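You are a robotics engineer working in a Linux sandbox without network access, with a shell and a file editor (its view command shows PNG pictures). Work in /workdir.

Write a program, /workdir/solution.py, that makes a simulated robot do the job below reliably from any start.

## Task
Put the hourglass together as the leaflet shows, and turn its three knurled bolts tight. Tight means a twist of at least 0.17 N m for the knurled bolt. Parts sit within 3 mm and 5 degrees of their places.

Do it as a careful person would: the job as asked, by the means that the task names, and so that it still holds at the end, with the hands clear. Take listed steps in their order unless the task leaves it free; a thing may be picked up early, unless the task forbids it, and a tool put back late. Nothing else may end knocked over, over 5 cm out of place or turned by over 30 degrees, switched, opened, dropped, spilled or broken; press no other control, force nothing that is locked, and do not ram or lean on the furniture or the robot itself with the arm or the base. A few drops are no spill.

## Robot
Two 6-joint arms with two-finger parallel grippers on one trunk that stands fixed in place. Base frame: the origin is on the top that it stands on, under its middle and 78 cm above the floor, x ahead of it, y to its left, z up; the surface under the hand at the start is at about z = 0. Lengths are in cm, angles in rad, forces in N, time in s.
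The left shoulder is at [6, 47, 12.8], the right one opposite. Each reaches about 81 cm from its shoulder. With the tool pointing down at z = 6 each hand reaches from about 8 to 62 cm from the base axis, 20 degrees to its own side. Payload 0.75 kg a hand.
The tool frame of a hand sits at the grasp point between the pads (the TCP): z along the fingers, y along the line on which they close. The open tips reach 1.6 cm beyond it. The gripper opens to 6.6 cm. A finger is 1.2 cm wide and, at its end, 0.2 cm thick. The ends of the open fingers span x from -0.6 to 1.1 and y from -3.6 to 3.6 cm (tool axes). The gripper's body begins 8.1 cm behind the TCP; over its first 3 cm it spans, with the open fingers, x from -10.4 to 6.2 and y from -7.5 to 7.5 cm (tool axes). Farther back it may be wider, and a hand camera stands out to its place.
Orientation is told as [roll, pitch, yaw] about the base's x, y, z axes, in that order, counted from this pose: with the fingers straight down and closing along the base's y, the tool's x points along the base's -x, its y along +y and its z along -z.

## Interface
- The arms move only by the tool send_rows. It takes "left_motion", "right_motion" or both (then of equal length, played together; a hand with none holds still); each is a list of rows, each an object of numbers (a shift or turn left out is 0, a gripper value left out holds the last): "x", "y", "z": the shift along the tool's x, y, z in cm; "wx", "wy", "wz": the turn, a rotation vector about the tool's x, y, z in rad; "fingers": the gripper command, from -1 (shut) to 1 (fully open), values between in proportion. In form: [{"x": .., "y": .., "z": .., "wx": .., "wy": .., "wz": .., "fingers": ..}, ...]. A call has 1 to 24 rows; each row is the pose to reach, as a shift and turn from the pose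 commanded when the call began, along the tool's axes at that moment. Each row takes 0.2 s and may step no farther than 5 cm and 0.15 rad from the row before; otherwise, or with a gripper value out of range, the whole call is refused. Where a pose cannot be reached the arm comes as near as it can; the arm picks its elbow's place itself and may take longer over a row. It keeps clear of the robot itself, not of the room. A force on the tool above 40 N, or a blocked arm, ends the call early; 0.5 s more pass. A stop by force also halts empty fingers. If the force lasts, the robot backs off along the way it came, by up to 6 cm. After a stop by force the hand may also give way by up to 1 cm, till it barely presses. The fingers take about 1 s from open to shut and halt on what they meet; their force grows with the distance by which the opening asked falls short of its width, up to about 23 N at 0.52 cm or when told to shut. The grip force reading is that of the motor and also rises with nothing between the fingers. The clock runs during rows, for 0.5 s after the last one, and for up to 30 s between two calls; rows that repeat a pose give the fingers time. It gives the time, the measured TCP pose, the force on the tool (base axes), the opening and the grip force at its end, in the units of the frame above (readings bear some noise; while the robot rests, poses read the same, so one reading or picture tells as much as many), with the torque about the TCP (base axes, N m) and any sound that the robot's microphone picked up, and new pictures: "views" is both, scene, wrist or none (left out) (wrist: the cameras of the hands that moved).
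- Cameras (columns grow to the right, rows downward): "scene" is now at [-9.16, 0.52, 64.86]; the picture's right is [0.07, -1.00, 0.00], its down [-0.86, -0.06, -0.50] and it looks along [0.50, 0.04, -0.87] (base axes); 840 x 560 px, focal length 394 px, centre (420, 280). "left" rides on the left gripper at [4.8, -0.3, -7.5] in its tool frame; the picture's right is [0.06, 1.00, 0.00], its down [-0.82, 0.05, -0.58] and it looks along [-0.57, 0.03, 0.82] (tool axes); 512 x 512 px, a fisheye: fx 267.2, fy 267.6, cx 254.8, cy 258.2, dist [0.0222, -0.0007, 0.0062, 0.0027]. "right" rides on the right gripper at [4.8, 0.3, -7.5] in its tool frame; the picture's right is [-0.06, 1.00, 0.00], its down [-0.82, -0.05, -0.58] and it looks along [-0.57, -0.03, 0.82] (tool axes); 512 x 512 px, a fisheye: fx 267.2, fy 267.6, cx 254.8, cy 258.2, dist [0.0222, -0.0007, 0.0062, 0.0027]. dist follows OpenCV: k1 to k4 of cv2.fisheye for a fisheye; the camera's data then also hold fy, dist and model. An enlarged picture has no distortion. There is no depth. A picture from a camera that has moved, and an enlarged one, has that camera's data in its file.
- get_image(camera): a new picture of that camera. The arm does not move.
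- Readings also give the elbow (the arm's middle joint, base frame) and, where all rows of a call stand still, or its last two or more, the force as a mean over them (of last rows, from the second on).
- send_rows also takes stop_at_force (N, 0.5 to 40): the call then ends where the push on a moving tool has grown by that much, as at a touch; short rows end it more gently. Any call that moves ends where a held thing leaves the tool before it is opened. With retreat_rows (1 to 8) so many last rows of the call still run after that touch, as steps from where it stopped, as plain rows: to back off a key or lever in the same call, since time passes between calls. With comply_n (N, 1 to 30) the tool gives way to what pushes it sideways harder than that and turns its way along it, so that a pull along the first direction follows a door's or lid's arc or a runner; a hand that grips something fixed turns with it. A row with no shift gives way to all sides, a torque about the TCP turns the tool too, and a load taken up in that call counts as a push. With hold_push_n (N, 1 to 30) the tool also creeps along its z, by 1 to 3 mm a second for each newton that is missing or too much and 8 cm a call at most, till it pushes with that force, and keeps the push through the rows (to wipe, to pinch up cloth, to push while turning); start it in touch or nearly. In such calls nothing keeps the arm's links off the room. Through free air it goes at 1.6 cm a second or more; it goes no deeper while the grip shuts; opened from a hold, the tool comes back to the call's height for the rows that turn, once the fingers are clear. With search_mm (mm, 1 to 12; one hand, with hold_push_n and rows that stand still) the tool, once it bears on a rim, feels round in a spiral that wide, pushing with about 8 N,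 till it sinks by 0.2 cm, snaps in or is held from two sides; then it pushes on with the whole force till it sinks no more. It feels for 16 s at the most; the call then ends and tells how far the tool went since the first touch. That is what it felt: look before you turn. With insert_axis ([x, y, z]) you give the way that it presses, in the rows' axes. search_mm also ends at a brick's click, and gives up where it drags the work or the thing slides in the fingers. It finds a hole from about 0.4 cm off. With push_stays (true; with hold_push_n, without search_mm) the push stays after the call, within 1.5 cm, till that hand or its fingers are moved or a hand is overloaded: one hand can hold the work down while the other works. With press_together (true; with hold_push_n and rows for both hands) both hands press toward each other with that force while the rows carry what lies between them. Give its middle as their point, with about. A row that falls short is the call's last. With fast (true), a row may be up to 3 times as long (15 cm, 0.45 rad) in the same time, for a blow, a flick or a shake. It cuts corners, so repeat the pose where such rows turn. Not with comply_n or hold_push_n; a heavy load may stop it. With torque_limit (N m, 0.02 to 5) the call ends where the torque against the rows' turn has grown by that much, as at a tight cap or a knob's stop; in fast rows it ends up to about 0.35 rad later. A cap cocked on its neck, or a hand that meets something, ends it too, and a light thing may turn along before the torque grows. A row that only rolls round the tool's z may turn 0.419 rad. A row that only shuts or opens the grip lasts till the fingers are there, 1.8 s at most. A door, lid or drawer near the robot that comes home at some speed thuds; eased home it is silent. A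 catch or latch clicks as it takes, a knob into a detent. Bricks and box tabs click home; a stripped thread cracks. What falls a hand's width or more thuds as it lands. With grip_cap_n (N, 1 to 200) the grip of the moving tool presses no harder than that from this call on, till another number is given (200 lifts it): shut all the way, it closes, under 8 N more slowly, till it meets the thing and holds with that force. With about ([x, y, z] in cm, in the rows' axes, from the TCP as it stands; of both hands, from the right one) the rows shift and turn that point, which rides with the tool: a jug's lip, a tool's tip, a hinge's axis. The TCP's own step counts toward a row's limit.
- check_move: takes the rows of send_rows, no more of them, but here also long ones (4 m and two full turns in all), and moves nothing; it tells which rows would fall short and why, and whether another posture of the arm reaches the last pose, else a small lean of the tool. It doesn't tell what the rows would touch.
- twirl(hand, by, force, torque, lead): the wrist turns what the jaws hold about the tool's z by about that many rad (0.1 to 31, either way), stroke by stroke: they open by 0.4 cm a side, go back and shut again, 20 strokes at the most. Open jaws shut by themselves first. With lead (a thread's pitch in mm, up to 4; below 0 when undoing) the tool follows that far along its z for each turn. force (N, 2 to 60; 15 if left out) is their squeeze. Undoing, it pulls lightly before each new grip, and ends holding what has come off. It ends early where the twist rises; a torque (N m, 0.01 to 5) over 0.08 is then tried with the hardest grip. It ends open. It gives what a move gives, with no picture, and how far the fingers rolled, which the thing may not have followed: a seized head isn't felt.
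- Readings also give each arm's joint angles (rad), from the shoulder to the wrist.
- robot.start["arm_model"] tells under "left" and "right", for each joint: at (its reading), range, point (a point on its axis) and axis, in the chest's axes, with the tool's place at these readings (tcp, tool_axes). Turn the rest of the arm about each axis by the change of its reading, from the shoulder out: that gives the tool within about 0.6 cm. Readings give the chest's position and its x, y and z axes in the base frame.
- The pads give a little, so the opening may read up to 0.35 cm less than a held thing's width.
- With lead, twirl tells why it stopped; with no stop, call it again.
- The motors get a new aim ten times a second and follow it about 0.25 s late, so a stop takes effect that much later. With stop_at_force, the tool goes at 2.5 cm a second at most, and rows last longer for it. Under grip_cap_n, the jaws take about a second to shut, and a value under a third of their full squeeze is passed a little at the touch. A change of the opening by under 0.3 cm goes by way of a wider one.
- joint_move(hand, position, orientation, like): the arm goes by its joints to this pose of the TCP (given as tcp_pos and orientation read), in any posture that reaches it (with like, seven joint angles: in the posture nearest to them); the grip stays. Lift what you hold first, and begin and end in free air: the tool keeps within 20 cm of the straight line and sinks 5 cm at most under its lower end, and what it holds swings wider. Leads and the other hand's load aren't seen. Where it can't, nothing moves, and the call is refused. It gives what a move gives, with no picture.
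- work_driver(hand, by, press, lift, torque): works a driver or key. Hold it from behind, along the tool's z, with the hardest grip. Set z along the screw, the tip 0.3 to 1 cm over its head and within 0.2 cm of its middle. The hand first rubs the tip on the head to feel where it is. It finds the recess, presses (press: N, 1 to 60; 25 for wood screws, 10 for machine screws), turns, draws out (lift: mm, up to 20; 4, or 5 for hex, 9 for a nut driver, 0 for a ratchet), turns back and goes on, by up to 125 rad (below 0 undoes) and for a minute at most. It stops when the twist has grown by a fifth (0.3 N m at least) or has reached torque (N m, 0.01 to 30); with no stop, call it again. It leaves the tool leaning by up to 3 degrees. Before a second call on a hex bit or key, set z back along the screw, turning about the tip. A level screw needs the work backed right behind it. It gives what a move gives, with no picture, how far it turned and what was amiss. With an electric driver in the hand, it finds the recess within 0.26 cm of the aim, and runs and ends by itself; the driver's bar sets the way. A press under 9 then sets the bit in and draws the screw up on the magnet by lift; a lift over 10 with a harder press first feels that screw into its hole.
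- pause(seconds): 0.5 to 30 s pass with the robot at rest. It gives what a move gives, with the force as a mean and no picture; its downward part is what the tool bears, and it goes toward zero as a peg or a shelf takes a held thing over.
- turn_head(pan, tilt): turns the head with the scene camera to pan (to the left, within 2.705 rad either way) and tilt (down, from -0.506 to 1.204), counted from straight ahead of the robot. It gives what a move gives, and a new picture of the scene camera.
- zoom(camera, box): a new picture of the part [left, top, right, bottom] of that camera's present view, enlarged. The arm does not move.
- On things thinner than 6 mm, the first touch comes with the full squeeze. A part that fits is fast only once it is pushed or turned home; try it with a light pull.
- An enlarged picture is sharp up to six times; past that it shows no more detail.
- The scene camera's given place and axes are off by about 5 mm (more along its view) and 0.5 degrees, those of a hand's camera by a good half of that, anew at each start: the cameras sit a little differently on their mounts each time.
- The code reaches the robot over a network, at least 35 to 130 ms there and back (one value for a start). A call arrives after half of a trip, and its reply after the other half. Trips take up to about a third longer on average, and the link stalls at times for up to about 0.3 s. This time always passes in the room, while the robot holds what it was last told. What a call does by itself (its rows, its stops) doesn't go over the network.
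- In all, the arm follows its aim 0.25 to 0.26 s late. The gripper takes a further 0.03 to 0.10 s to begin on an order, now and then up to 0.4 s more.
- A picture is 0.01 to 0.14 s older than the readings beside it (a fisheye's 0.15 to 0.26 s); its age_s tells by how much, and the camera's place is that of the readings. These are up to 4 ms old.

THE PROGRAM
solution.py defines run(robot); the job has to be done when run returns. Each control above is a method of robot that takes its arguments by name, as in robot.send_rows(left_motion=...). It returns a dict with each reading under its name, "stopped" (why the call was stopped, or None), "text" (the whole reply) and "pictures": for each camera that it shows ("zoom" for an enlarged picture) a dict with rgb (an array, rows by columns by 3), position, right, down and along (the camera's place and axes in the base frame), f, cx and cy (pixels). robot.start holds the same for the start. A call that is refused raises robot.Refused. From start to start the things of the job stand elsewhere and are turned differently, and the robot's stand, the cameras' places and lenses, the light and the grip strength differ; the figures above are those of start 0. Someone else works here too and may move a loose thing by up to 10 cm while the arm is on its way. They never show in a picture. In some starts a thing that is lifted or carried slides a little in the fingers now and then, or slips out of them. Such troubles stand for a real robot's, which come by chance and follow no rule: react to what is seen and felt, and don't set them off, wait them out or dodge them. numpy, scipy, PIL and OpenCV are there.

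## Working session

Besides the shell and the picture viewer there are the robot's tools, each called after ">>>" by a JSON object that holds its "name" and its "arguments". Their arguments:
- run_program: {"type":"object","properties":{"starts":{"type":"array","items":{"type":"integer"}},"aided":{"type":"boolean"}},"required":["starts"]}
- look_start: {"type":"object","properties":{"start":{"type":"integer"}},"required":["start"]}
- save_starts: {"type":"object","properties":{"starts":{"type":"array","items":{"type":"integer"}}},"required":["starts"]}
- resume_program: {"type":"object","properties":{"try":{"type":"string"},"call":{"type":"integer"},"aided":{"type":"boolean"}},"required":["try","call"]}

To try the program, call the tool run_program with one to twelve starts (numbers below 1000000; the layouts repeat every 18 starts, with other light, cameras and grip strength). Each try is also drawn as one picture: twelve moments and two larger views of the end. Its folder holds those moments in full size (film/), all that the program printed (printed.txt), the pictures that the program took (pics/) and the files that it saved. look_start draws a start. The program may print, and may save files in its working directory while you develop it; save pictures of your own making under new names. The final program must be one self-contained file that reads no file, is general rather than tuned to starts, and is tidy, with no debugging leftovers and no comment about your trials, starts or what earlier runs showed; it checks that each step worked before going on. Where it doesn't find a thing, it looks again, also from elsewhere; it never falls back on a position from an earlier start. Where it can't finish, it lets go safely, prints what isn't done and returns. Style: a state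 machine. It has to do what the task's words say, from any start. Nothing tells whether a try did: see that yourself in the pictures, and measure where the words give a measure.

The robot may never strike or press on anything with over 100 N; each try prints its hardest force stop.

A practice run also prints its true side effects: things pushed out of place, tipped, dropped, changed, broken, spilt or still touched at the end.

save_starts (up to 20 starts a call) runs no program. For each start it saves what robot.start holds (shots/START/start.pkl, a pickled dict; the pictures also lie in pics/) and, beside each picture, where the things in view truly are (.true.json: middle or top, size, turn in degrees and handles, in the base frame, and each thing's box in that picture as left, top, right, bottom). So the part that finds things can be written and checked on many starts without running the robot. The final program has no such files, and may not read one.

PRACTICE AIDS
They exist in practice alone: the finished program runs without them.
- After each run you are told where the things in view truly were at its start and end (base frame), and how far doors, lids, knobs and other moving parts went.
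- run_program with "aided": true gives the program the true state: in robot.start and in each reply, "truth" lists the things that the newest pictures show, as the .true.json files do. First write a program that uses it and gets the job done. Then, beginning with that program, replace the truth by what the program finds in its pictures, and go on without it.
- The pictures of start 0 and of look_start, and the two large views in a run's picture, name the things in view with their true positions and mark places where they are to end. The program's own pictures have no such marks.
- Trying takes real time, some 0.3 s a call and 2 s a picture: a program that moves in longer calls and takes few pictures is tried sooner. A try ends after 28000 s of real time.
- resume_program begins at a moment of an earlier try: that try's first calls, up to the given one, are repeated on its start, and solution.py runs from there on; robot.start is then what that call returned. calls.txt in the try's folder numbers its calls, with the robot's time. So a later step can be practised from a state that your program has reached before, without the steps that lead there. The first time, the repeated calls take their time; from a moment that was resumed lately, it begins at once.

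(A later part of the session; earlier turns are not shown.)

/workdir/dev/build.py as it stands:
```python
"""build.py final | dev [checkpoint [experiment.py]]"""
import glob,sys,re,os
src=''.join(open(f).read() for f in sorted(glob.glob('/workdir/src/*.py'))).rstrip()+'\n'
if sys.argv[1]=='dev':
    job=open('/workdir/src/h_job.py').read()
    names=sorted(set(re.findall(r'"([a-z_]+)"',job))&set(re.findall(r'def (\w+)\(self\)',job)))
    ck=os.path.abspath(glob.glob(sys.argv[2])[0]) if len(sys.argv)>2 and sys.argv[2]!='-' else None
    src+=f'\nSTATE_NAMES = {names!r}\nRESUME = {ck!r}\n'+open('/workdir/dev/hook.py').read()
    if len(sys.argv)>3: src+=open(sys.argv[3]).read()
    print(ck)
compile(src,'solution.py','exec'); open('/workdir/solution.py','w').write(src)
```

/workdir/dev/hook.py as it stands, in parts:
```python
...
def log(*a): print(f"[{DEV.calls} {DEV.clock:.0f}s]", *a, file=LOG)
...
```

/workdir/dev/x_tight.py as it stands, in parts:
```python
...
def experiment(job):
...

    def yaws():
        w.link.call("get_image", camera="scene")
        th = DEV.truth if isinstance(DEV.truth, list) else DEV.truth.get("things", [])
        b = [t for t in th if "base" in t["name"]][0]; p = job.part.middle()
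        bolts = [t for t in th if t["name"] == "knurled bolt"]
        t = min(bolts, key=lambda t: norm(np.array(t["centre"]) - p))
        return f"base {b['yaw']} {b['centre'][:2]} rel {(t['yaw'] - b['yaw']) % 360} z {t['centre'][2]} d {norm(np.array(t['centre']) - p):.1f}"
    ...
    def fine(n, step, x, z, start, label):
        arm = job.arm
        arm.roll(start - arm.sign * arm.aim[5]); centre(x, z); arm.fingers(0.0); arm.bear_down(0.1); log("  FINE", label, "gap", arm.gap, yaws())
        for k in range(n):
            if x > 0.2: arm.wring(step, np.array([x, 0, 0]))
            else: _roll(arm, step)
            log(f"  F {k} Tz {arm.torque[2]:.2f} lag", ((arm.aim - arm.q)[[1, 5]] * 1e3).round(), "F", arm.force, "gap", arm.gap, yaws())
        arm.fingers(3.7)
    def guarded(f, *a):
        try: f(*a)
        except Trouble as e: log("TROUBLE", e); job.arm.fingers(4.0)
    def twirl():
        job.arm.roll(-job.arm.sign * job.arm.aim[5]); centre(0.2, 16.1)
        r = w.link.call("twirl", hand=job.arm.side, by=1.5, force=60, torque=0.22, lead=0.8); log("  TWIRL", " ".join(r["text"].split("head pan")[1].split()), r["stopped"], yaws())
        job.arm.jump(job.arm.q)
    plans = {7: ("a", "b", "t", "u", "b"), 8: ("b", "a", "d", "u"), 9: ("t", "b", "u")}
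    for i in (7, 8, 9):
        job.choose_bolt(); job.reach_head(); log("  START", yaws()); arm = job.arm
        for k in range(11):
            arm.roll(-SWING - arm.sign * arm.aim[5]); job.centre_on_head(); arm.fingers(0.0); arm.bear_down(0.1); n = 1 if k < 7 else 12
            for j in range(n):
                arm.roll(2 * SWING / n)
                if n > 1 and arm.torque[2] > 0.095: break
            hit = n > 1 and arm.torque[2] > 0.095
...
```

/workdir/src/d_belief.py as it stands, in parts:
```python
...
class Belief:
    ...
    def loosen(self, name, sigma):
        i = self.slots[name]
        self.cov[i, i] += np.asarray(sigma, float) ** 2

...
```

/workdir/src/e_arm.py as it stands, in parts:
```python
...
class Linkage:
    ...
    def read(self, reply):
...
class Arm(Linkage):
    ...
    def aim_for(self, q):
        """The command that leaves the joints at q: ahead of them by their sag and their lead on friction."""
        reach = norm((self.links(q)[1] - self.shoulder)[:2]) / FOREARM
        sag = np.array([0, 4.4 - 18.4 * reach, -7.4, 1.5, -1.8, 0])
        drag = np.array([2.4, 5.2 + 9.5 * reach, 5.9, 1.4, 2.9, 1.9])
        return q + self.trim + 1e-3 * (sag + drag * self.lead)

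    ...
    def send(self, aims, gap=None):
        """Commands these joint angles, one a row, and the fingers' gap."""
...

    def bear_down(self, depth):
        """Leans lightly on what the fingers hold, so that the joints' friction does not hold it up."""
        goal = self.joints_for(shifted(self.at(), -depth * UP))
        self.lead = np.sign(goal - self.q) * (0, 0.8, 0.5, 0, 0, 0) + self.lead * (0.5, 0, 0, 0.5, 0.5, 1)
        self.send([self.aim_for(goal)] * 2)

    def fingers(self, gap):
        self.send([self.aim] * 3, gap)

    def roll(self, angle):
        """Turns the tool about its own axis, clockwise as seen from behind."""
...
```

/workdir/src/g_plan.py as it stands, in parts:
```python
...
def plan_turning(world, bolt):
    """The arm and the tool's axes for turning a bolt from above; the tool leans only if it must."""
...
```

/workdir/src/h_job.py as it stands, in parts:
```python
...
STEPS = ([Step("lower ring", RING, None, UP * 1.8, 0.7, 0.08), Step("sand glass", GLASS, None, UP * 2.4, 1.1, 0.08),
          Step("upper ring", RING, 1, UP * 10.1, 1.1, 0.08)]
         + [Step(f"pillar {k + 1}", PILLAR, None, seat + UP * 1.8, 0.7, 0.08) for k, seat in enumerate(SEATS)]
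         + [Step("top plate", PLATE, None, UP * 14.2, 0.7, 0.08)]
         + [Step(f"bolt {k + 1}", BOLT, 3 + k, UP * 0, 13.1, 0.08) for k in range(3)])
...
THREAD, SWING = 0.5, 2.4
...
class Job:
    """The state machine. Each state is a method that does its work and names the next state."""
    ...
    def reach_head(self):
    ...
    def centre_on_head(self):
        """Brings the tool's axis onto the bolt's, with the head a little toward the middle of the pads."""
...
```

>>> {"name": "resume_program", "arguments": {"try": "015_start0", "call": 612, "aided": true}}

```text
start 0: the program ran to its end; ended at 1591 s after 587 calls; force stops 0; side effects: none; picture: runs/020_start0/film.png
truly, at the start (base frame, cm): hourglass base middle [28.3, -5.4, 1.3], turned -87.0 degrees; dark cork ring middle [8.9, 7.6, 0.9], turned -57.0 degrees; dark cork ring middle [38.9, 26.8, 0.9], turned -47.0 degrees; sand glass middle [16.8, 27.3, 5.6], turned -3.0 degrees; walnut pillar middle [28.7, 18.1, 8.2], turned -86.0 degrees; walnut pillar middle [34.6, 18.5, 8.2], turned -86.0 degrees; walnut pillar middle [40.6, 18.9, 8.2], turned -86.0 degrees; three-armed top plate middle [45.0, -10.7, 0.6], turned -49.0 degrees; knurled bolt middle [21.6, -27.3, 8.5], turned -74.0 degrees; knurled bolt middle [27.3, -25.7, 8.5], turned -74.0 degrees; knurled bolt middle [33.1, -24.1, 8.5], turned -74.0 degrees; bolt block middle [27.2, -25.7, 2.0], turned -74.0 degrees; peg board middle [34.9, 14.5, 2.0], turned -86.0 degrees; rolled green yoga mat middle [52.5, -38.8, 6.1], its own corners [[83.0, -35.7, 5.6], [22.0, -35.7, 5.5], [22.0, -50.2, 6.1], [83.0, -50.2, 6.2]], 11% lying open; leaflet middle [67.4, -4.1, 13.3], turned -82.0 degrees
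truly, at the end (base frame, cm): hourglass base middle [26.0, -6.6, 1.3], turned -108.0 degrees; dark cork ring middle [26.0, -6.6, 2.6], turned -60.0 degrees; dark cork ring middle [26.0, -6.7, 13.3], turned 25.0 degrees; sand glass middle [26.0, -6.7, 8.0], turned -21.0 degrees; walnut pillar middle [30.3, -8.0, 8.4], turned -53.0 degrees; walnut pillar middle [25.1, -2.0, 8.4], turned -118.0 degrees; walnut pillar middle [22.6, -9.6, 8.4], turned 168.0 degrees; three-armed top plate middle [25.8, -5.3, 14.8], turned 11.0 degrees; knurled bolt middle [22.6, -9.7, 9.1], turned -68.0 degrees; knurled bolt middle [25.0, -2.1, 9.1], turned -60.0 degrees; knurled bolt middle [30.4, -8.0, 9.1], turned -44.0 degrees; bolt block middle [27.2, -25.7, 2.0], turned -74.0 degrees; peg board middle [34.9, 14.5, 2.0], turned -86.0 degrees; hand towel middle [54.1, 47.0, 0.3], its own corners [[29.7, 61.5, 0.4], [29.5, 33.8, 0.4], [77.7, 33.1, 0.4], [77.9, 60.7, 0.3]], 100% lying open; rolled green yoga mat middle [52.5, -38.8, 6.1], its own corners [[83.0, -35.7, 5.6], [22.0, -35.7, 5.5], [22.0, -50.2, 6.1], [83.0, -50.2, 6.2]], 11% lying open
calls 1199 clock 1591.0 cpu 56
```

```bash
cd /workdir; grep -E " F [0-9]+ Tz|FINE|FREE [^0]|START|TWIRL|TROUBLE|  HEAD \[|Traceback" runs/020_start0/log.txt | sed -E 's/^\[[0-9]+ [0-9]+s\] +//; s/ d [0-9.]+$//; s/\.0 / /g; s/ +/ /g' | cut -c1-230
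```

```text
START base -88 [28.3, -5.4] rel 50 z 9.6
FREE 8 0.17 [-31. 21.] F [0.6 0.1 0.3] base -93 [28.4, -6.1] rel 96 z 9.2
HEAD [ 0.15 -0.03 0.01]
FINE x.12 gap 2.42 base -93 [28.4, -6.2] rel 96 z 9.1
F 0 Tz 0.14 lag [-47. 16.] F [1. 1.4 0.4] gap 2.42 base -93 [28.4, -6.2] rel 94 z 9.1
F 1 Tz 0.16 lag [-48. 16.] F [0.7 0.6 0.4] gap 2.35 base -93 [28.4, -6.2] rel 93 z 9.1
F 2 Tz 0.12 lag [-47. 18.] F [2.7 2.8 0.8] gap 2.36 base -94 [28.4, -6.2] rel 92 z 9.1
F 3 Tz 0.14 lag [-45. 20.] F [2.1 4.3 0. ] gap 2.42 base -94 [28.4, -6.3] rel 87 z 9.1
F 4 Tz 0.24 lag [-44. 21.] F [3.7 5.7 1.6] gap 2.43 base -94 [28.4, -6.3] rel 84 z 9.1
F 5 Tz 0.08 lag [-42. 10.] F [2.5 4.2 1.5] gap 2.43 base -95 [28.4, -6.3] rel 85 z 9.1
F 6 Tz 0.14 lag [-41. 19.] F [ 1.2 3. -0.4] gap 2.37 base -95 [28.4, -6.3] rel 85 z 9.1
F 7 Tz 0.22 lag [-39. 19.] F [ 2.6 2.5 -0.5] gap 2.42 base -95 [28.4, -6.3] rel 84 z 9.1
F 8 Tz 0.14 lag [-39. 21.] F [2.5 3.8 0.1] gap 2.43 base -95 [28.4, -6.3] rel 83 z 9.1
F 9 Tz 0.10 lag [-37. 14.] F [ 3.4 2.6 -0.7] gap 2.42 base -95 [28.4, -6.3] rel 83 z 9.2
HEAD [ 0.39 -0. -0.06]
FINE x.37 gap 2.37 base -95 [28.4, -6.3] rel 83 z 9.1
F 0 Tz 0.17 lag [-33. 16.] F [-0.1 -0.6 0.4] gap 2.37 base -95 [28.4, -6.3] rel 83 z 9.1
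F 1 Tz 0.21 lag [-34. 21.] F [-0.3 -1.8 0.2] gap 2.38 base -96 [28.3, -6.4] rel 82 z 9.1
F 2 Tz 0.19 lag [-32. 14.] F [-0.7 -1. -0.5] gap 2.39 base -97 [28.3, -6.5] rel 81 z 9.2
F 3 Tz 0.08 lag [-32. 15.] F [ 0.3 -0.6 0. ] gap 2.4 base -98 [28.3, -6.5] rel 82 z 9.2
F 4 Tz 0.23 lag [-31. 16.] F [ 0.2 -1.8 -0.4] gap 2.4 base -98 [28.3, -6.6] rel 81 z 9.2
F 5 Tz 0.21 lag [-31. 24.] F [ 0.3 -1.5 -0.3] gap 2.4 base -100 [28.3, -6.7] rel 81 z 9.2
F 6 Tz 0.18 lag [-32. 19.] F [ 1.8 -0.7 -0.4] gap 2.42 base -100 [28.2, -6.7] rel 81 z 9.2
F 7 Tz 0.09 lag [-32. 18.] F [2. 0.5 0.6] gap 2.41 base -100 [28.2, -6.7] rel 81 z 9.2
F 8 Tz 0.25 lag [-32. 18.] F [ 0.8 -1.1 -0.7] gap 2.41 base -100 [28.2, -6.7] rel 80 z 9.2
F 9 Tz 0.10 lag [-33. 8.] F [ 3.8 2.1 -1.3] gap 2.4 base -100 [28.2, -6.7] rel 80 z 9.3
F 10 Tz 0.19 lag [-31. 16.] F [5. 3.1 3.4] gap 2.33 base -100 [28.2, -6.7] rel 80 z 9.3
HEAD [ 0.26 -0.04 0.05]
TWIRL , tilt: [0.002, 1.049] fingers rolled: 1.501 strokes: 3 None base -103 [28.2, -7.0] rel 76 z 9.1
HEAD [ 0.38 -0.04 0.03]
FINE undo gap 2.43 base -103 [28.2, -7.0] rel 76 z 9.1
F 0 Tz -0.19 lag [-39. -18.] F [2.6 5. 1.2] gap 2.42 base -103 [28.2, -7.0] rel 76 z 9.1
F 1 Tz -0.18 lag [-38. -14.] F [ 3. 5.5 -0.5] gap 2.39 base -103 [28.2, -7.0] rel 76 z 9.1
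F 2 Tz -0.23 lag [-37. -18.] F [-0.2 1.9 -2.6] gap 2.39 base -103 [28.2, -7.0] rel 77 z 9.1
F 3 Tz -0.17 lag [-39. -14.] F [-1.1 0.3 -4.2] gap 2.42 base -103 [28.2, -7.0] rel 77 z 9.1
F 4 Tz -0.12 lag [-37. -12.] F [ 1. 1.5 -2. ] gap 2.4 base -103 [28.2, -6.9] rel 78 z 9.1
F 5 Tz -0.08 lag [-38. -11.] F [-2. -1.3 -4.1] gap 2.41 base -102 [28.2, -6.9] rel 77 z 9.1
HEAD [ 0.42 0.04 -0.12]
FINE x.37 gap 2.36 base -102 [28.2, -6.9] rel 77 z 9.1
F 0 Tz 0.18 lag [-29. 11.] F [4.8 5.6 1.7] gap 2.39 base -103 [28.2, -6.9] rel 78 z 9.1
F 1 Tz 0.08 lag [-30. 11.] F [ 0.5 1.7 -0.9] gap 2.41 base -103 [28.2, -6.9] rel 78 z 9.1
F 2 Tz 0.19 lag [-29. 16.] F [2.1 3.3 1.8] gap 2.41 base -103 [28.2, -7.0] rel 77 z 9.1
F 3 Tz 0.21 lag [-27. 18.] F [-0.3 -0.9 -4.5] gap 2.39 base -104 [28.2, -7.0] rel 77 z 9.1
F 4 Tz 0.12 lag [-26. 13.] F [-1.6 -1.2 -4.2] gap 2.39 base -104 [28.2, -7.0] rel 77 z 9.1
F 5 Tz 0.14 lag [-27. 14.] F [ 0.3 0.4 -1.2] gap 2.38 base -104 [28.1, -7.0] rel 77 z 9.1
F 6 Tz 0.22 lag [-27. 21.] F [ 2.7 2.1 -0.6] gap 2.37 base -105 [28.1, -7.1] rel 77 z 9.1
F 7 Tz 0.14 lag [-27. 8.] F [ 1.6 1.6 -1.4] gap 2.41 base -106 [28.1, -7.2] rel 76 z 9.1
F 8 Tz 0.12 lag [-28. 18.] F [ 0.2 -0.5 -4.3] gap 2.41 base -106 [28.1, -7.2] rel 70 z 9.1
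F 9 Tz 0.15 lag [-29. 9.] F [-0.1 -1.2 -2.7] gap 2.41 base -106 [28.1, -7.2] rel 64 z 9.2
F 10 Tz 0.09 lag [-31. 7.] F [2.2 1.5 2. ] gap 2.42 base -107 [28.1, -7.2] rel 65 z 9.2
START base -107 [28.1, -7.2] rel 23 z 9.6
FREE 9 0.21 [-34. 16.] F [ 0.6 -0.4 -6.8] base -107 [26.3, -6.8] rel 53 z 9.1
HEAD [ 0.32 0. -0.11]
FINE x.37 gap 2.44 base -107 [26.3, -6.8] rel 54 z 9.1
F 0 Tz 0.10 lag [-45. 11.] F [ 2.1 2.5 -0.3] gap 2.41 base -107 [26.3, -6.8] rel 53 z 9.1
F 1 Tz 0.25 lag [-44. 23.] F [ 1.3 -0.9 -2. ] gap 2.43 base -107 [26.4, -6.8] rel 52 z 9.1
F 2 Tz 0.25 lag [-44. 21.] F [ 0. -3. -3.5] gap 2.44 base -109 [26.5, -6.7] rel 51 z 9.2
F 3 Tz 0.12 lag [-43. 10.] F [ 0.3 -4.4 -9. ] gap 2.43 base -108 [26.4, -6.7] rel 51 z 9.2
F 4 Tz 0.12 lag [-43. 11.] F [ 1.2 0.1 -6.4] gap 2.39 base -109 [26.4, -6.7] rel 51 z 9.1
F 5 Tz 0.26 lag [-42. 14.] F [ 3.4 1.9 -3.9] gap 2.4 base -109 [26.4, -6.7] rel 51 z 9.1
F 6 Tz 0.16 lag [-43. 16.] F [ 3.8 4.7 -1.5] gap 2.44 base -109 [26.4, -6.7] rel 50 z 9.1
F 7 Tz 0.12 lag [-43. 7.] F [4.3 4.5 0.1] gap 2.43 base -109 [26.4, -6.7] rel 50 z 9.1
F 8 Tz 0.21 lag [-42. 15.] F [ 3.1 4. -1.9] gap 2.42 base -109 [26.4, -6.7] rel 50 z 9.1
F 9 Tz 0.24 lag [-44. 16.] F [ 3.7 2.5 -2.1] gap 2.43 base -109 [26.4, -6.7] rel 50 z 9.1
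F 10 Tz 0.16 lag [-43. 12.] F [ 3.7 3.9 -0.6] gap 2.43 base -109 [26.4, -6.7] rel 50 z 9.1
HEAD [ 0.1 -0.01 0.01]
FINE x.12 gap 2.44 base -109 [26.4, -6.7] rel 50 z 9.1
F 0 Tz 0.19 lag [-40. 11.] F [ 1.6 3.2 -1. ] gap 2.44 base -110 [26.4, -6.6] rel 49 z 9.1
F 1 Tz 0.15 lag [-40. 12.] F [-0.1 -1.3 -0.4] gap 2.43 base -111 [26.4, -6.6] rel 50 z 9.1
F 2 Tz 0.21 lag [-40. 16.] F [1.4 1.2 0.3] gap 2.43 base -111 [26.4, -6.6] rel 49 z 9.1
F 3 Tz 0.16 lag [-39. 19.] F [ 1.4 1. -0.1] gap 2.44 base -111 [26.4, -6.6] rel 49 z 9.1
F 4 Tz 0.12 lag [-39. 6.] F [2.3 2.7 0.1] gap 2.43 base -111 [26.4, -6.6] rel 49 z 9.1
F 5 Tz 0.20 lag [-39. 12.] F [ 0.6 -1.2 -1.4] gap 2.41 base -111 [26.4, -6.6] rel 48 z 9.1
F 6 Tz 0.16 lag [-38. 12.] F [ 0.6 -0.9 1.1] gap 2.43 base -111 [26.5, -6.6] rel 48 z 9.1
F 7 Tz 0.11 lag [-38. 9.] F [1.6 0.3 0. ] gap 2.43 base -112 [26.5, -6.6] rel 49 z 9.1
F 8 Tz 0.16 lag [-38. 14.] F [ 1.6 -0.9 -0.1] gap 2.39 base -112 [26.5, -6.6] rel 48 z 9.1
F 9 Tz 0.21 lag [-38. 19.] F [1.9 0.8 0.2] gap 2.39 base -112 [26.5, -6.6] rel 48 z 9.1
HEAD [ 0.38 -0.08 0.03]
FINE x.37 shallow gap 2.4 base -112 [26.5, -6.6] rel 48 z 9.1
F 0 Tz 0.21 lag [-37. 12.] F [ 1.3 1.8 -0.1] gap 2.42 base -112 [26.5, -6.6] rel 48 z 9.1
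F 1 Tz 0.10 lag [-34. 8.] F [1.2 2.1 1. ] gap 2.42 base -112 [26.5, -6.6] rel 48 z 9.1
F 2 Tz 0.19 lag [-34. 10.] F [1.2 0.4 0.1] gap 2.4 base -112 [26.5, -6.6] rel 48 z 9.1
F 3 Tz 0.20 lag [-33. 10.] F [0.9 1.7 1.1] gap 2.38 base -112 [26.5, -6.6] rel 48 z 9.1
F 4 Tz 0.13 lag [-33. 8.] F [0.5 0.9 0.7] gap 2.38 base -112 [26.5, -6.6] rel 47 z 9.1
F 5 Tz 0.16 lag [-32. 8.] F [ 1.2 0.4 -1.1] gap 2.39 base -112 [26.5, -6.6] rel 47 z 9.1
F 6 Tz 0.20 lag [-33. 18.] F [1.9 4.1 0.6] gap 2.44 base -112 [26.5, -6.6] rel 47 z 9.1
F 7 Tz 0.18 lag [-34. 11.] F [4.1 5.2 2.4] gap 2.45 base -112 [26.5, -6.6] rel 47 z 9.1
HEAD [ 0.42 -0.01 -0.03]
FINE undo gap 2.41 base -112 [26.4, -6.4] rel 47 z 9.3
F 0 Tz -0.12 lag [-37. -14.] F [-1.1 -0.6 -2.6] gap 2.41 base -109 [26.3, -6.5] rel 46 z 9.3
F 1 Tz -0.14 lag [-35. -15.] F [-0.1 -0.6 -2.7] gap 2.41 base -109 [26.3, -6.5] rel 46 z 9.3
F 2 Tz -0.26 lag [-36. -26.] F [-0.1 1.6 -0.9] gap 2.41 base -109 [26.2, -6.5] rel 47 z 9.3
F 3 Tz -0.21 lag [-35. -25.] F [-0.6 0.1 -2.5] gap 2.41 base -108 [26.2, -6.5] rel 47 z 9.3
F 4 Tz -0.12 lag [-36. -16.] F [-0.2 -1.6 -3.9] gap 2.41 base -108 [26.1, -6.5] rel 48 z 9.3
F 5 Tz -0.15 lag [-36. -23.] F [-1.8 -0.3 -2.5] gap 2.38 base -108 [26.1, -6.5] rel 48 z 9.3
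START base -108 [26.1, -6.5] rel 1 z 9.6
FREE 8 0.21 [-15. 12.] F [1.9 1.6 1.2] base -108 [26.0, -6.5] rel 36 z 9.1
HEAD [ 0.19 -0.04 0.02]
TWIRL , tilt: [0.002, 1.049] fingers rolled: 0.209 strokes: 2 stopped: the twist at the wrist rose to the torque asked for the twist at the wrist rose to the torque asked for base -108 [26.0, -6.6] rel 31 z 9.1
HEAD [ 0.32 -0.04 0.07]
FINE x.37 gap 2.37 base -108 [26.0, -6.6] rel 31 z 9.1
F 0 Tz 0.15 lag [-3. 14.] F [ 0.6 -0.3 1.6] gap 2.38 base -108 [26.0, -6.6] rel 30 z 9.1
F 1 Tz 0.20 lag [-3. 20.] F [ 0.8 -0.4 2. ] gap 2.37 base -108 [26.0, -6.6] rel 30 z 9.1
F 2 Tz 0.24 lag [-3. 19.] F [-1. -2.2 2. ] gap 2.38 base -108 [26.0, -6.6] rel 28 z 9.1
F 3 Tz 0.20 lag [-4. 12.] F [-0.2 -3.7 1.3] gap 2.41 base -108 [26.0, -6.6] rel 28 z 9.1
F 4 Tz 0.11 lag [-4. 13.] F [-0.2 0. 6.5] gap 2.4 base -108 [26.0, -6.6] rel 28 z 9.1
F 5 Tz 0.21 lag [-5. 19.] F [-2.2 -2. 0.5] gap 2.4 base -108 [26.0, -6.6] rel 28 z 9.1
F 6 Tz 0.20 lag [-6. 18.] F [-0.6 -2.4 0.4] gap 2.4 base -108 [26.0, -6.6] rel 27 z 9.1
F 7 Tz 0.13 lag [-7. 16.] F [-0.7 -2.2 0.2] gap 2.4 base -108 [26.0, -6.6] rel 27 z 9.1
F 8 Tz 0.24 lag [-7. 16.] F [ 0.9 -1.4 3.2] gap 2.4 base -108 [26.0, -6.6] rel 27 z 9.1
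F 9 Tz 0.22 lag [-9. 16.] F [ 0. -1.3 5.1] gap 2.4 base -108 [26.0, -6.6] rel 27 z 9.1
F 10 Tz 0.12 lag [-10. 13.] F [1.3 0.7 9.1] gap 2.4 base -108 [26.0, -6.6] rel 27 z 9.1
HEAD [ 0.34 -0.04 0.01]
FINE undo gap 2.37 base -108 [26.0, -6.6] rel 27 z 9.1
F 0 Tz -0.22 lag [-13. -23.] F [-0.3 -0.3 2.6] gap 2.37 base -108 [26.0, -6.6] rel 27 z 9.1
F 1 Tz -0.13 lag [-12. -20.] F [ 0.3 -0.7 0.4] gap 2.39 base -108 [26.0, -6.6] rel 27 z 9.1
F 2 Tz -0.23 lag [-12. -17.] F [-0.7 -1.1 -0.1] gap 2.39 base -108 [26.0, -6.6] rel 27 z 9.1
F 3 Tz -0.26 lag [-11. -31.] F [-0.8 0. 0.5] gap 2.39 base -108 [26.0, -6.6] rel 28 z 9.1
F 4 Tz -0.17 lag [-12. -23.] F [ 0.1 -0.5 1.2] gap 2.39 base -108 [26.0, -6.6] rel 34 z 9.1
F 5 Tz -0.09 lag [-13. -20.] F [ 0.9 -0.7 4.9] gap 2.39 base -108 [26.0, -6.6] rel 40 z 9.1
```

```bash
cd /workdir; python3 - <<'E'
s=open('src/e_arm.py').read()
a=s.index('    def bear_down'); b=s.index('    def fingers')
s=s[:a]+'''    def bear_down(self):
        """Lets the arm's weight lean on its joints' friction, so that a screw can draw the hand down freely."""
        self.trim, self.lead = np.zeros(6), np.array([0, 0.6, 0.6, 0, 0, 0])
        self.send([self.aim_for(self.q)] * 2)

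'''+s[b:]
open('src/e_arm.py','w').write(s)
s=open('dev/x_tight.py').read()
helpers=s[s.index("    def yaws():"):s.index("    plans = {")].replace("arm.bear_down(0.1)","arm.bear_down()")
x='''
STEPS[:] = [STEPS[3], STEPS[7]._replace(on=0)]
def probe(job):
    w = job.world
'''+helpers+'''    job.index, job.part = 1, job.fitted[1]; job.arm, job.grasp = plan_turning(w, job.part); log("  START", yaws())
    job.reach_head(); log("  START", yaws()); arm = job.arm
    for k in range(19):
        arm.roll(-SWING - arm.sign * arm.aim[5]); job.centre_on_head(); arm.fingers(0.0); arm.bear_down(); n = 1 if k < 7 else 8
        for j in range(n):
            arm.roll(2 * SWING / n)
            if n > 1 and arm.torque[2] > 0.115: break
        hit = n > 1 and arm.torque[2] > 0.115
        log("  FREE", j, arm.torque[2], ((arm.aim - arm.q)[[1, 5]] * 1e3).round(), "F", arm.force, yaws()); arm.fingers(3.7); w.belief.loosen(job.part.name, [0, 0, 0.07, 0, 0, 0])
        if hit: break
    guarded(fine, 8, 0.12, 0.3, 16.2, -0.5, "tighten")
    guarded(fine, 12, -0.1, 0.3, 16.2, 0.6, "undo")
    guarded(fine, 14, 0.1, 0.3, 16.2, -0.6, "redo")
Job.choose_bolt = probe
'''
open('dev/x_noplate.py','w').write(x)
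E
python3 dev/build.py dev - dev/x_noplate.py
```

```text
None
```

>>> {"name": "run_program", "arguments": {"starts": [0,5,11], "aided": true}}

```text
start 0: the program ran to its end; ended at 330 s after 228 calls; force stops 0; side effects: hourglass bolt2 is still touched; picture: runs/021_start0/film.png
truly, at the start (base frame, cm): hourglass base middle [28.3, -5.4, 1.3], turned -87.0 degrees; dark cork ring middle [8.9, 7.6, 0.9], turned -57.0 degrees; dark cork ring middle [38.9, 26.8, 0.9], turned -47.0 degrees; sand glass middle [16.8, 27.3, 5.6], turned -3.0 degrees; walnut pillar middle [28.7, 18.1, 8.2], turned -86.0 degrees; walnut pillar middle [34.6, 18.5, 8.2], turned -86.0 degrees; walnut pillar middle [40.6, 18.9, 8.2], turned -86.0 degrees; three-armed top plate middle [45.0, -10.7, 0.6], turned -49.0 degrees; knurled bolt middle [21.6, -27.3, 8.5], turned -74.0 degrees; knurled bolt middle [27.3, -25.7, 8.5], turned -74.0 degrees; knurled bolt middle [33.1, -24.1, 8.5], turned -74.0 degrees; bolt block middle [27.2, -25.7, 2.0], turned -74.0 degrees; peg board middle [34.9, 14.5, 2.0], turned -86.0 degrees; rolled green yoga mat middle [52.5, -38.8, 6.1], its own corners [[83.0, -35.7, 5.6], [22.0, -35.7, 5.5], [22.0, -50.2, 6.1], [83.0, -50.2, 6.2]], 11% lying open; leaflet middle [67.4, -4.1, 13.3], turned -82.0 degrees
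truly, at the end (base frame, cm): hourglass base middle [28.0, -3.8, 1.3], turned -136.0 degrees; dark cork ring middle [8.9, 7.6, 0.9], turned -57.0 degrees; dark cork ring middle [38.9, 26.8, 0.9], turned -47.0 degrees; sand glass middle [16.8, 27.3, 5.6], turned -3.0 degrees; walnut pillar middle [31.3, -7.3, 8.3], turned -145.0 degrees; walnut pillar middle [34.7, 18.5, 8.2], turned -86.0 degrees; walnut pillar middle [40.7, 18.9, 8.2], turned -86.0 degrees; three-armed top plate middle [45.0, -10.7, 0.6], turned -49.0 degrees; knurled bolt middle [21.6, -27.3, 8.5], turned -74.0 degrees; knurled bolt middle [27.3, -25.7, 8.5], turned -74.0 degrees; knurled bolt middle [31.4, -7.3, 9.1], turned -38.0 degrees; peg board middle [34.9, 14.5, 2.0], turned -86.0 degrees; bolt block middle [27.2, -25.7, 2.0], turned -74.0 degrees; leaflet middle [67.4, -4.1, 13.3], turned -82.0 degrees; hand towel middle [54.1, 47.0, 0.3], its own corners [[29.7, 61.5, 0.4], [29.5, 33.8, 0.4], [77.7, 33.1, 0.4], [77.9, 60.7, 0.3]], 100% lying open; rolled green yoga mat middle [52.5, -38.8, 6.1], its own corners [[83.0, -35.7, 5.6], [22.0, -35.7, 5.5], [22.0, -50.2, 6.1], [83.0, -50.2, 6.2]], 11% lying open
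calls 228 clock 330.2 cpu 21

start 5: the program ran to its end; ended at 330 s after 228 calls; force stops 0; side effects: hourglass bolt0 is still touched; picture: runs/021_start5/film.png
truly, at the start (base frame, cm): hourglass base middle [26.5, -2.8, 1.3], turned -93.0 degrees; dark cork ring middle [11.4, 33.3, 0.9], turned -153.0 degrees; dark cork ring middle [34.7, 35.3, 0.9], turned 159.0 degrees; sand glass middle [27.0, 12.8, 6.1], turned -78.0 degrees; walnut pillar middle [23.9, 19.8, 8.2], turned -78.0 degrees; walnut pillar middle [29.7, 21.1, 8.2], turned -78.0 degrees; walnut pillar middle [35.6, 22.4, 8.2], turned -78.0 degrees; three-armed top plate middle [46.4, -17.3, 0.6], turned 44.0 degrees; knurled bolt middle [15.3, -19.0, 8.5], turned -79.0 degrees; knurled bolt middle [21.2, -17.9, 8.5], turned -79.0 degrees; knurled bolt middle [27.1, -16.8, 8.5], turned -79.0 degrees; peg board middle [30.6, 17.2, 2.0], turned -78.0 degrees; bolt block middle [21.0, -17.8, 2.0], turned -79.0 degrees; rolled green yoga mat middle [52.5, -33.8, 6.1], its own corners [[83.0, -30.7, 5.6], [22.0, -30.7, 5.5], [22.0, -45.2, 6.1], [83.0, -45.2, 6.2]], 11% lying open; leaflet middle [67.7, -2.4, 13.3], turned -95.0 degrees; hand towel middle [54.1, 52.0, 0.3], its own corners [[29.7, 66.5, 0.4], [29.5, 38.8, 0.4], [77.7, 38.1, 0.4], [77.9, 65.7, 0.3]], 100% lying open
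truly, at the end (base frame, cm): hourglass base middle [26.8, -1.3, 1.4], turned -125.0 degrees; dark cork ring middle [11.4, 33.3, 0.9], turned -153.0 degrees; dark cork ring middle [34.7, 35.3, 0.9], turned 159.0 degrees; sand glass middle [26.9, 12.7, 6.1], turned -77.0 degrees; walnut pillar middle [30.8, -4.0, 8.3], turned -113.0 degrees; walnut pillar middle [29.7, 21.0, 8.2], turned -77.0 degrees; walnut pillar middle [35.5, 22.4, 8.2], turned -77.0 degrees; three-armed top plate middle [46.4, -17.3, 0.6], turned 44.0 degrees; knurled bolt middle [30.9, -4.1, 9.1], turned -83.0 degrees; knurled bolt middle [21.2, -17.9, 8.5], turned -79.0 degrees; knurled bolt middle [27.1, -16.8, 8.5], turned -79.0 degrees; bolt block middle [21.0, -17.8, 2.0], turned -79.0 degrees; peg board middle [30.6, 17.2, 2.0], turned -77.0 degrees; leaflet middle [67.7, -2.4, 13.3], turned -95.0 degrees; rolled green yoga mat middle [52.5, -33.8, 6.1], its own corners [[83.0, -30.7, 5.6], [22.0, -30.7, 5.5], [22.0, -45.2, 6.1], [83.0, -45.2, 6.2]], 11% lying open; hand towel middle [54.1, 52.0, 0.3], its own corners [[29.7, 66.5, 0.4], [29.5, 38.8, 0.4], [77.7, 38.1, 0.4], [77.9, 65.7, 0.3]], 100% lying open
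calls 228 clock 330.3 cpu 24

start 11: the program ran to its end; ended at 413 s after 306 calls; force stops 0; side effects: none; picture: runs/021_start11/film.png
truly, at the start (base frame, cm): hourglass base middle [22.6, -2.9, 1.3], turned -80.0 degrees; dark cork ring middle [12.6, 21.0, 0.9], turned 53.0 degrees; dark cork ring middle [33.4, 29.4, 0.9], turned 163.0 degrees; sand glass middle [7.5, 9.8, 5.6], turned -81.0 degrees; walnut pillar middle [31.1, 17.6, 8.2], turned -84.0 degrees; walnut pillar middle [37.1, 18.1, 8.2], turned -84.0 degrees; walnut pillar middle [43.1, 18.7, 8.2], turned -84.0 degrees; three-armed top plate middle [44.4, -2.6, 0.6], turned -75.0 degrees; knurled bolt middle [26.6, -16.3, 8.5], turned -103.0 degrees; knurled bolt middle [32.5, -17.6, 8.5], turned -103.0 degrees; knurled bolt middle [38.3, -19.0, 8.5], turned -103.0 degrees; bolt block middle [32.4, -17.5, 2.0], turned -103.0 degrees; peg board middle [37.5, 14.2, 2.0], turned -84.0 degrees; rolled green yoga mat middle [52.5, -33.8, 6.1], its own corners [[83.0, -30.7, 5.6], [22.0, -30.7, 5.5], [22.0, -45.2, 6.1], [83.0, -45.2, 6.2]], 11% lying open; leaflet middle [63.8, 9.4, 13.3], turned -85.0 degrees
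truly, at the end (base frame, cm): hourglass base middle [16.8, 4.1, 1.3], turned -147.0 degrees; dark cork ring middle [12.6, 21.0, 0.9], turned 53.0 degrees; dark cork ring middle [33.4, 29.4, 0.9], turned 163.0 degrees; sand glass middle [7.5, 9.8, 5.6], turned -81.0 degrees; walnut pillar middle [19.4, 0.2, 8.4], turned -177.0 degrees; walnut pillar middle [37.1, 18.1, 8.2], turned -84.0 degrees; walnut pillar middle [43.1, 18.7, 8.2], turned -84.0 degrees; three-armed top plate middle [44.4, -2.6, 0.6], turned -75.0 degrees; knurled bolt middle [19.3, 0.2, 9.1], turned -117.0 degrees; knurled bolt middle [32.5, -17.7, 8.5], turned -103.0 degrees; knurled bolt middle [38.3, -19.0, 8.5], turned -103.0 degrees; bolt block middle [32.4, -17.5, 2.0], turned -103.0 degrees; peg board middle [37.5, 14.2, 2.0], turned -84.0 degrees; hand towel middle [54.1, 52.0, 0.3], its own corners [[29.7, 66.5, 0.4], [29.5, 38.8, 0.4], [77.7, 38.1, 0.4], [77.8, 65.8, 0.3]], 100% lying open; leaflet middle [63.8, 9.4, 13.3], turned -85.0 degrees
calls 306 clock 413.4 cpu 24
```

```bash
cd /workdir; for r in runs/021_*; do echo == $r; grep -E " F [0-9]+ Tz|FINE|FREE|START|TROUBLE|Traceback|Error" $r/log.txt | sed -E 's/^\[[0-9]+ [0-9]+s\] +//; s/ d [0-9.]+$//; s/\.0 / /g; s/ +/ /g; s/F \[[^]]*\] //' | cut -c1-130; done
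```

```text
== runs/021_start0
START base -88 [28.3, -5.4] rel 47 z 9.6
START base -88 [28.3, -5.4] rel 47 z 9.6
FREE 0 0.01 [-15. 3.] base -87 [28.3, -5.4] rel 131 z 9.5
FREE 0 0.04 [-14. 7.] base -87 [28.4, -5.5] rel 217 z 9.5
FREE 0 0.06 [-13. 5.] base -87 [28.4, -5.5] rel 303 z 9.4
FREE 0 0.07 [-14. 4.] base -87 [28.4, -5.5] rel 28 z 9.3
FREE 0 0.04 [-10. 8.] base -87 [28.4, -5.5] rel 113 z 9.3
FREE 0 0 [-15. 2.] base -87 [28.4, -5.5] rel 198 z 9.2
FREE 0 0.03 [-14. 8.] base -87 [28.4, -5.5] rel 285 z 9.2
FREE 5 0.13 [-14. 15.] base -94 [28.1, -5.4] rel 98 z 9.2
FINE tighten gap 2.4 base -93 [28.1, -5.4] rel 98 z 9.1
F 0 Tz 0.16 lag [-14. 14.] gap 2.4 base -95 [28.1, -5.5] rel 99 z 9.1
F 1 Tz 0.16 lag [-13. 14.] gap 2.41 base -100 [27.8, -5.1] rel 99 z 9.1
F 2 Tz 0.20 lag [-12. 18.] gap 2.41 base -105 [27.5, -4.7] rel 99 z 9.1
F 3 Tz 0.17 lag [-12. 14.] gap 2.4 base -111 [27.2, -4.2] rel 98 z 9.2
F 4 Tz 0.19 lag [-15. 12.] gap 2.41 base -117 [26.9, -3.8] rel 99 z 9.2
F 5 Tz 0.20 lag [-15. 14.] gap 2.43 base -121 [26.8, -3.3] rel 98 z 9.2
F 6 Tz 0.18 lag [-15. 15.] gap 2.43 base -124 [26.7, -3.1] rel 98 z 9.2
F 7 Tz 0.13 lag [-17. 14.] gap 2.37 base -121 [26.8, -3.3] rel 98 z 9.2
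TROUBLE the bolt's head is not to be seen
TROUBLE the bolt's head is not to be seen
== runs/021_start11
START base -80 [22.6, -2.9] rel 346 z 9.6
START base -80 [22.6, -2.9] rel 346 z 9.6
FREE 0 0 [-14. 10.] base -81 [22.6, -3.0] rel 72 z 9.5
FREE 0 0.06 [-17. 3.] base -81 [22.7, -3.0] rel 157 z 9.5
FREE 0 0.04 [-15. 4.] base -81 [22.7, -3.0] rel 243 z 9.4
FREE 0 0.04 [-19. 7.] base -80 [22.8, -3.0] rel 328 z 9.4
FREE 0 0.04 [-15. 10.] base -79 [22.8, -3.1] rel 53 z 9.3
FREE 0 0.08 [-14. 9.] base -79 [22.9, -3.1] rel 138 z 9.2
FREE 0 0.07 [-14. 7.] base -79 [22.9, -3.1] rel 222 z 9.2
FREE 5 0.15 [-15. 14.] base -98 [21.8, -1.9] rel 39 z 9.1
FINE tighten gap 2.4 base -94 [22.0, -2.1] rel 39 z 9.1
F 0 Tz 0.24 lag [-14. 19.] gap 2.4 base -95 [22.0, -2.1] rel 36 z 9.1
F 1 Tz 0.15 lag [-13. 16.] gap 2.36 base -101 [21.6, -1.7] rel 36 z 9.1
F 2 Tz 0.22 lag [-14. 16.] gap 2.36 base -107 [21.3, -1.2] rel 35 z 9.1
F 3 Tz 0.19 lag [-13. 16.] gap 2.39 base -113 [21.1, -0.8] rel 35 z 9.1
F 4 Tz 0.21 lag [-14. 19.] gap 2.39 base -119 [20.9, -0.3] rel 35 z 9.2
F 5 Tz 0.19 lag [-14. 16.] gap 2.4 base -125 [20.8, 0.3] rel 35 z 9.2
F 6 Tz 0.18 lag [-14. 18.] gap 2.4 base -128 [20.7, 0.6] rel 32 z 9.2
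F 7 Tz 0.21 lag [-15. 20.] gap 2.4 base -132 [20.7, 1.0] rel 29 z 9.2
FINE undo gap 2.37 base -137 [21.0, 0.8] rel 30 z 9.1
F 0 Tz -0.12 lag [-12. -15.] gap 2.36 base -136 [20.9, 0.8] rel 29 z 9.1
F 1 Tz -0.13 lag [-12. -17.] gap 2.36 base -136 [20.9, 0.8] rel 30 z 9.1
F 2 Tz -0.14 lag [-13. -20.] gap 2.36 base -130 [20.4, 0.8] rel 29 z 9.1
F 3 Tz -0.13 lag [-13. -22.] gap 2.36 base -126 [20.0, 0.8] rel 30 z 9.1
F 4 Tz -0.21 lag [-14. -17.] gap 2.36 base -120 [19.5, 0.7] rel 29 z 9.2
F 5 Tz -0.20 lag [-15. -19.] gap 2.37 base -115 [19.1, 0.6] rel 30 z 9.2
F 6 Tz -0.21 lag [-16. -19.] gap 2.37 base -110 [18.6, 0.4] rel 30 z 9.2
F 7 Tz -0.24 lag [-17. -22.] gap 2.38 base -105 [18.2, 0.2] rel 30 z 9.2
F 8 Tz -0.21 lag [-16. -23.] gap 2.38 base -102 [18.0, 0.0] rel 32 z 9.2
F 9 Tz -0.21 lag [-18. -20.] gap 2.38 base -101 [17.9, 0.0] rel 37 z 9.2
F 10 Tz -0.17 lag [-17. -19.] gap 2.38 base -101 [17.9, 0.0] rel 42 z 9.2
F 11 Tz -0.09 lag [-17. -14.] gap 2.38 base -100 [17.9, 0.0] rel 47 z 9.2
FINE redo gap 2.37 base -101 [17.8, 0.1] rel 49 z 9.1
F 0 Tz 0.18 lag [-15. 17.] gap 2.37 base -101 [17.8, 0.1] rel 44 z 9.1
F 1 Tz 0.18 lag [-13. 18.] gap 2.37 base -101 [17.8, 0.1] rel 42 z 9.1
F 2 Tz 0.13 lag [-14. 11.] gap 2.37 base -106 [17.5, 0.4] rel 42 z 9.1
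F 3 Tz 0.16 lag [-14. 10.] gap 2.38 base -111 [17.3, 0.8] rel 42 z 9.1
F 4 Tz 0.14 lag [-15. 16.] gap 2.37 base -114 [17.1, 1.1] rel 41 z 9.1
F 5 Tz 0.22 lag [-15. 13.] gap 2.37 base -118 [17.0, 1.4] rel 40 z 9.1
F 6 Tz 0.21 lag [-14. 18.] gap 2.37 base -121 [17.0, 1.7] rel 38 z 9.2
F 7 Tz 0.24 lag [-17. 17.] gap 2.37 base -125 [16.9, 2.1] rel 37 z 9.2
F 8 Tz 0.18 lag [-17. 12.] gap 2.38 base -129 [16.9, 2.5] rel 36 z 9.2
F 9 Tz 0.21 lag [-18. 12.] gap 2.38 base -133 [16.9, 2.8] rel 34 z 9.2
F 10 Tz 0.25 lag [-19. 19.] gap 2.38 base -137 [17.0, 3.1] rel 33 z 9.2
F 11 Tz 0.22 lag [-20. 18.] gap 2.38 base -139 [17.0, 3.3] rel 30 z 9.2
F 12 Tz 0.21 lag [-21. 19.] gap 2.42 base -143 [17.0, 3.7] rel 29 z 9.2
F 13 Tz 0.19 lag [-22. 19.] gap 2.43 base -147 [17.0, 4.1] rel 30 z 9.2
== runs/021_start5
START base -93 [26.6, -2.8] rel 358 z 9.6
START base -93 [26.6, -2.8] rel 358 z 9.6
FREE 0 0.06 [-12. 5.] base -91 [26.8, -2.9] rel 80 z 9.6
FREE 0 0.05 [-14. 5.] base -89 [27.0, -2.9] rel 162 z 9.5
FREE 0 0.03 [-15. 3.] base -88 [27.0, -2.9] rel 249 z 9.4
FREE 0 0.04 [-15. 11.] base -88 [27.0, -2.9] rel 338 z 9.3
FREE 0 0.03 [-9. 10.] base -88 [27.0, -2.9] rel 67 z 9.3
FREE 0 0.06 [-13. 8.] base -89 [27.1, -2.8] rel 155 z 9.2
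FREE 0 0.05 [-17. 11.] base -89 [27.1, -2.8] rel 241 z 9.2
FREE 5 0.18 [-15. 18.] base -89 [27.1, -2.8] rel 50 z 9.1
FINE tighten gap 2.38 base -89 [27.1, -2.8] rel 50 z 9.1
F 0 Tz 0.23 lag [-13. 16.] gap 2.37 base -89 [27.1, -2.8] rel 50 z 9.1
F 1 Tz 0.28 lag [-12. 23.] gap 2.37 base -89 [27.1, -2.8] rel 47 z 9.1
F 2 Tz 0.33 lag [-14. 26.] gap 2.37 base -89 [27.1, -2.8] rel 41 z 9.1
F 3 Tz 0.22 lag [-15. 18.] gap 2.37 base -96 [26.6, -2.4] rel 41 z 9.1
F 4 Tz 0.16 lag [-15. 13.] gap 2.4 base -102 [26.3, -1.9] rel 41 z 9.1
F 5 Tz 0.18 lag [-15. 14.] gap 2.41 base -108 [26.0, -1.5] rel 41 z 9.1
F 6 Tz 0.15 lag [-16. 14.] gap 2.38 base -113 [25.8, -1.1] rel 41 z 9.2
F 7 Tz 0.09 lag [-16. 16.] gap 2.42 base -113 [25.8, -1.1] rel 41 z 9.2
TROUBLE the bolt's head is not to be seen
TROUBLE the bolt's head is not to be seen
```

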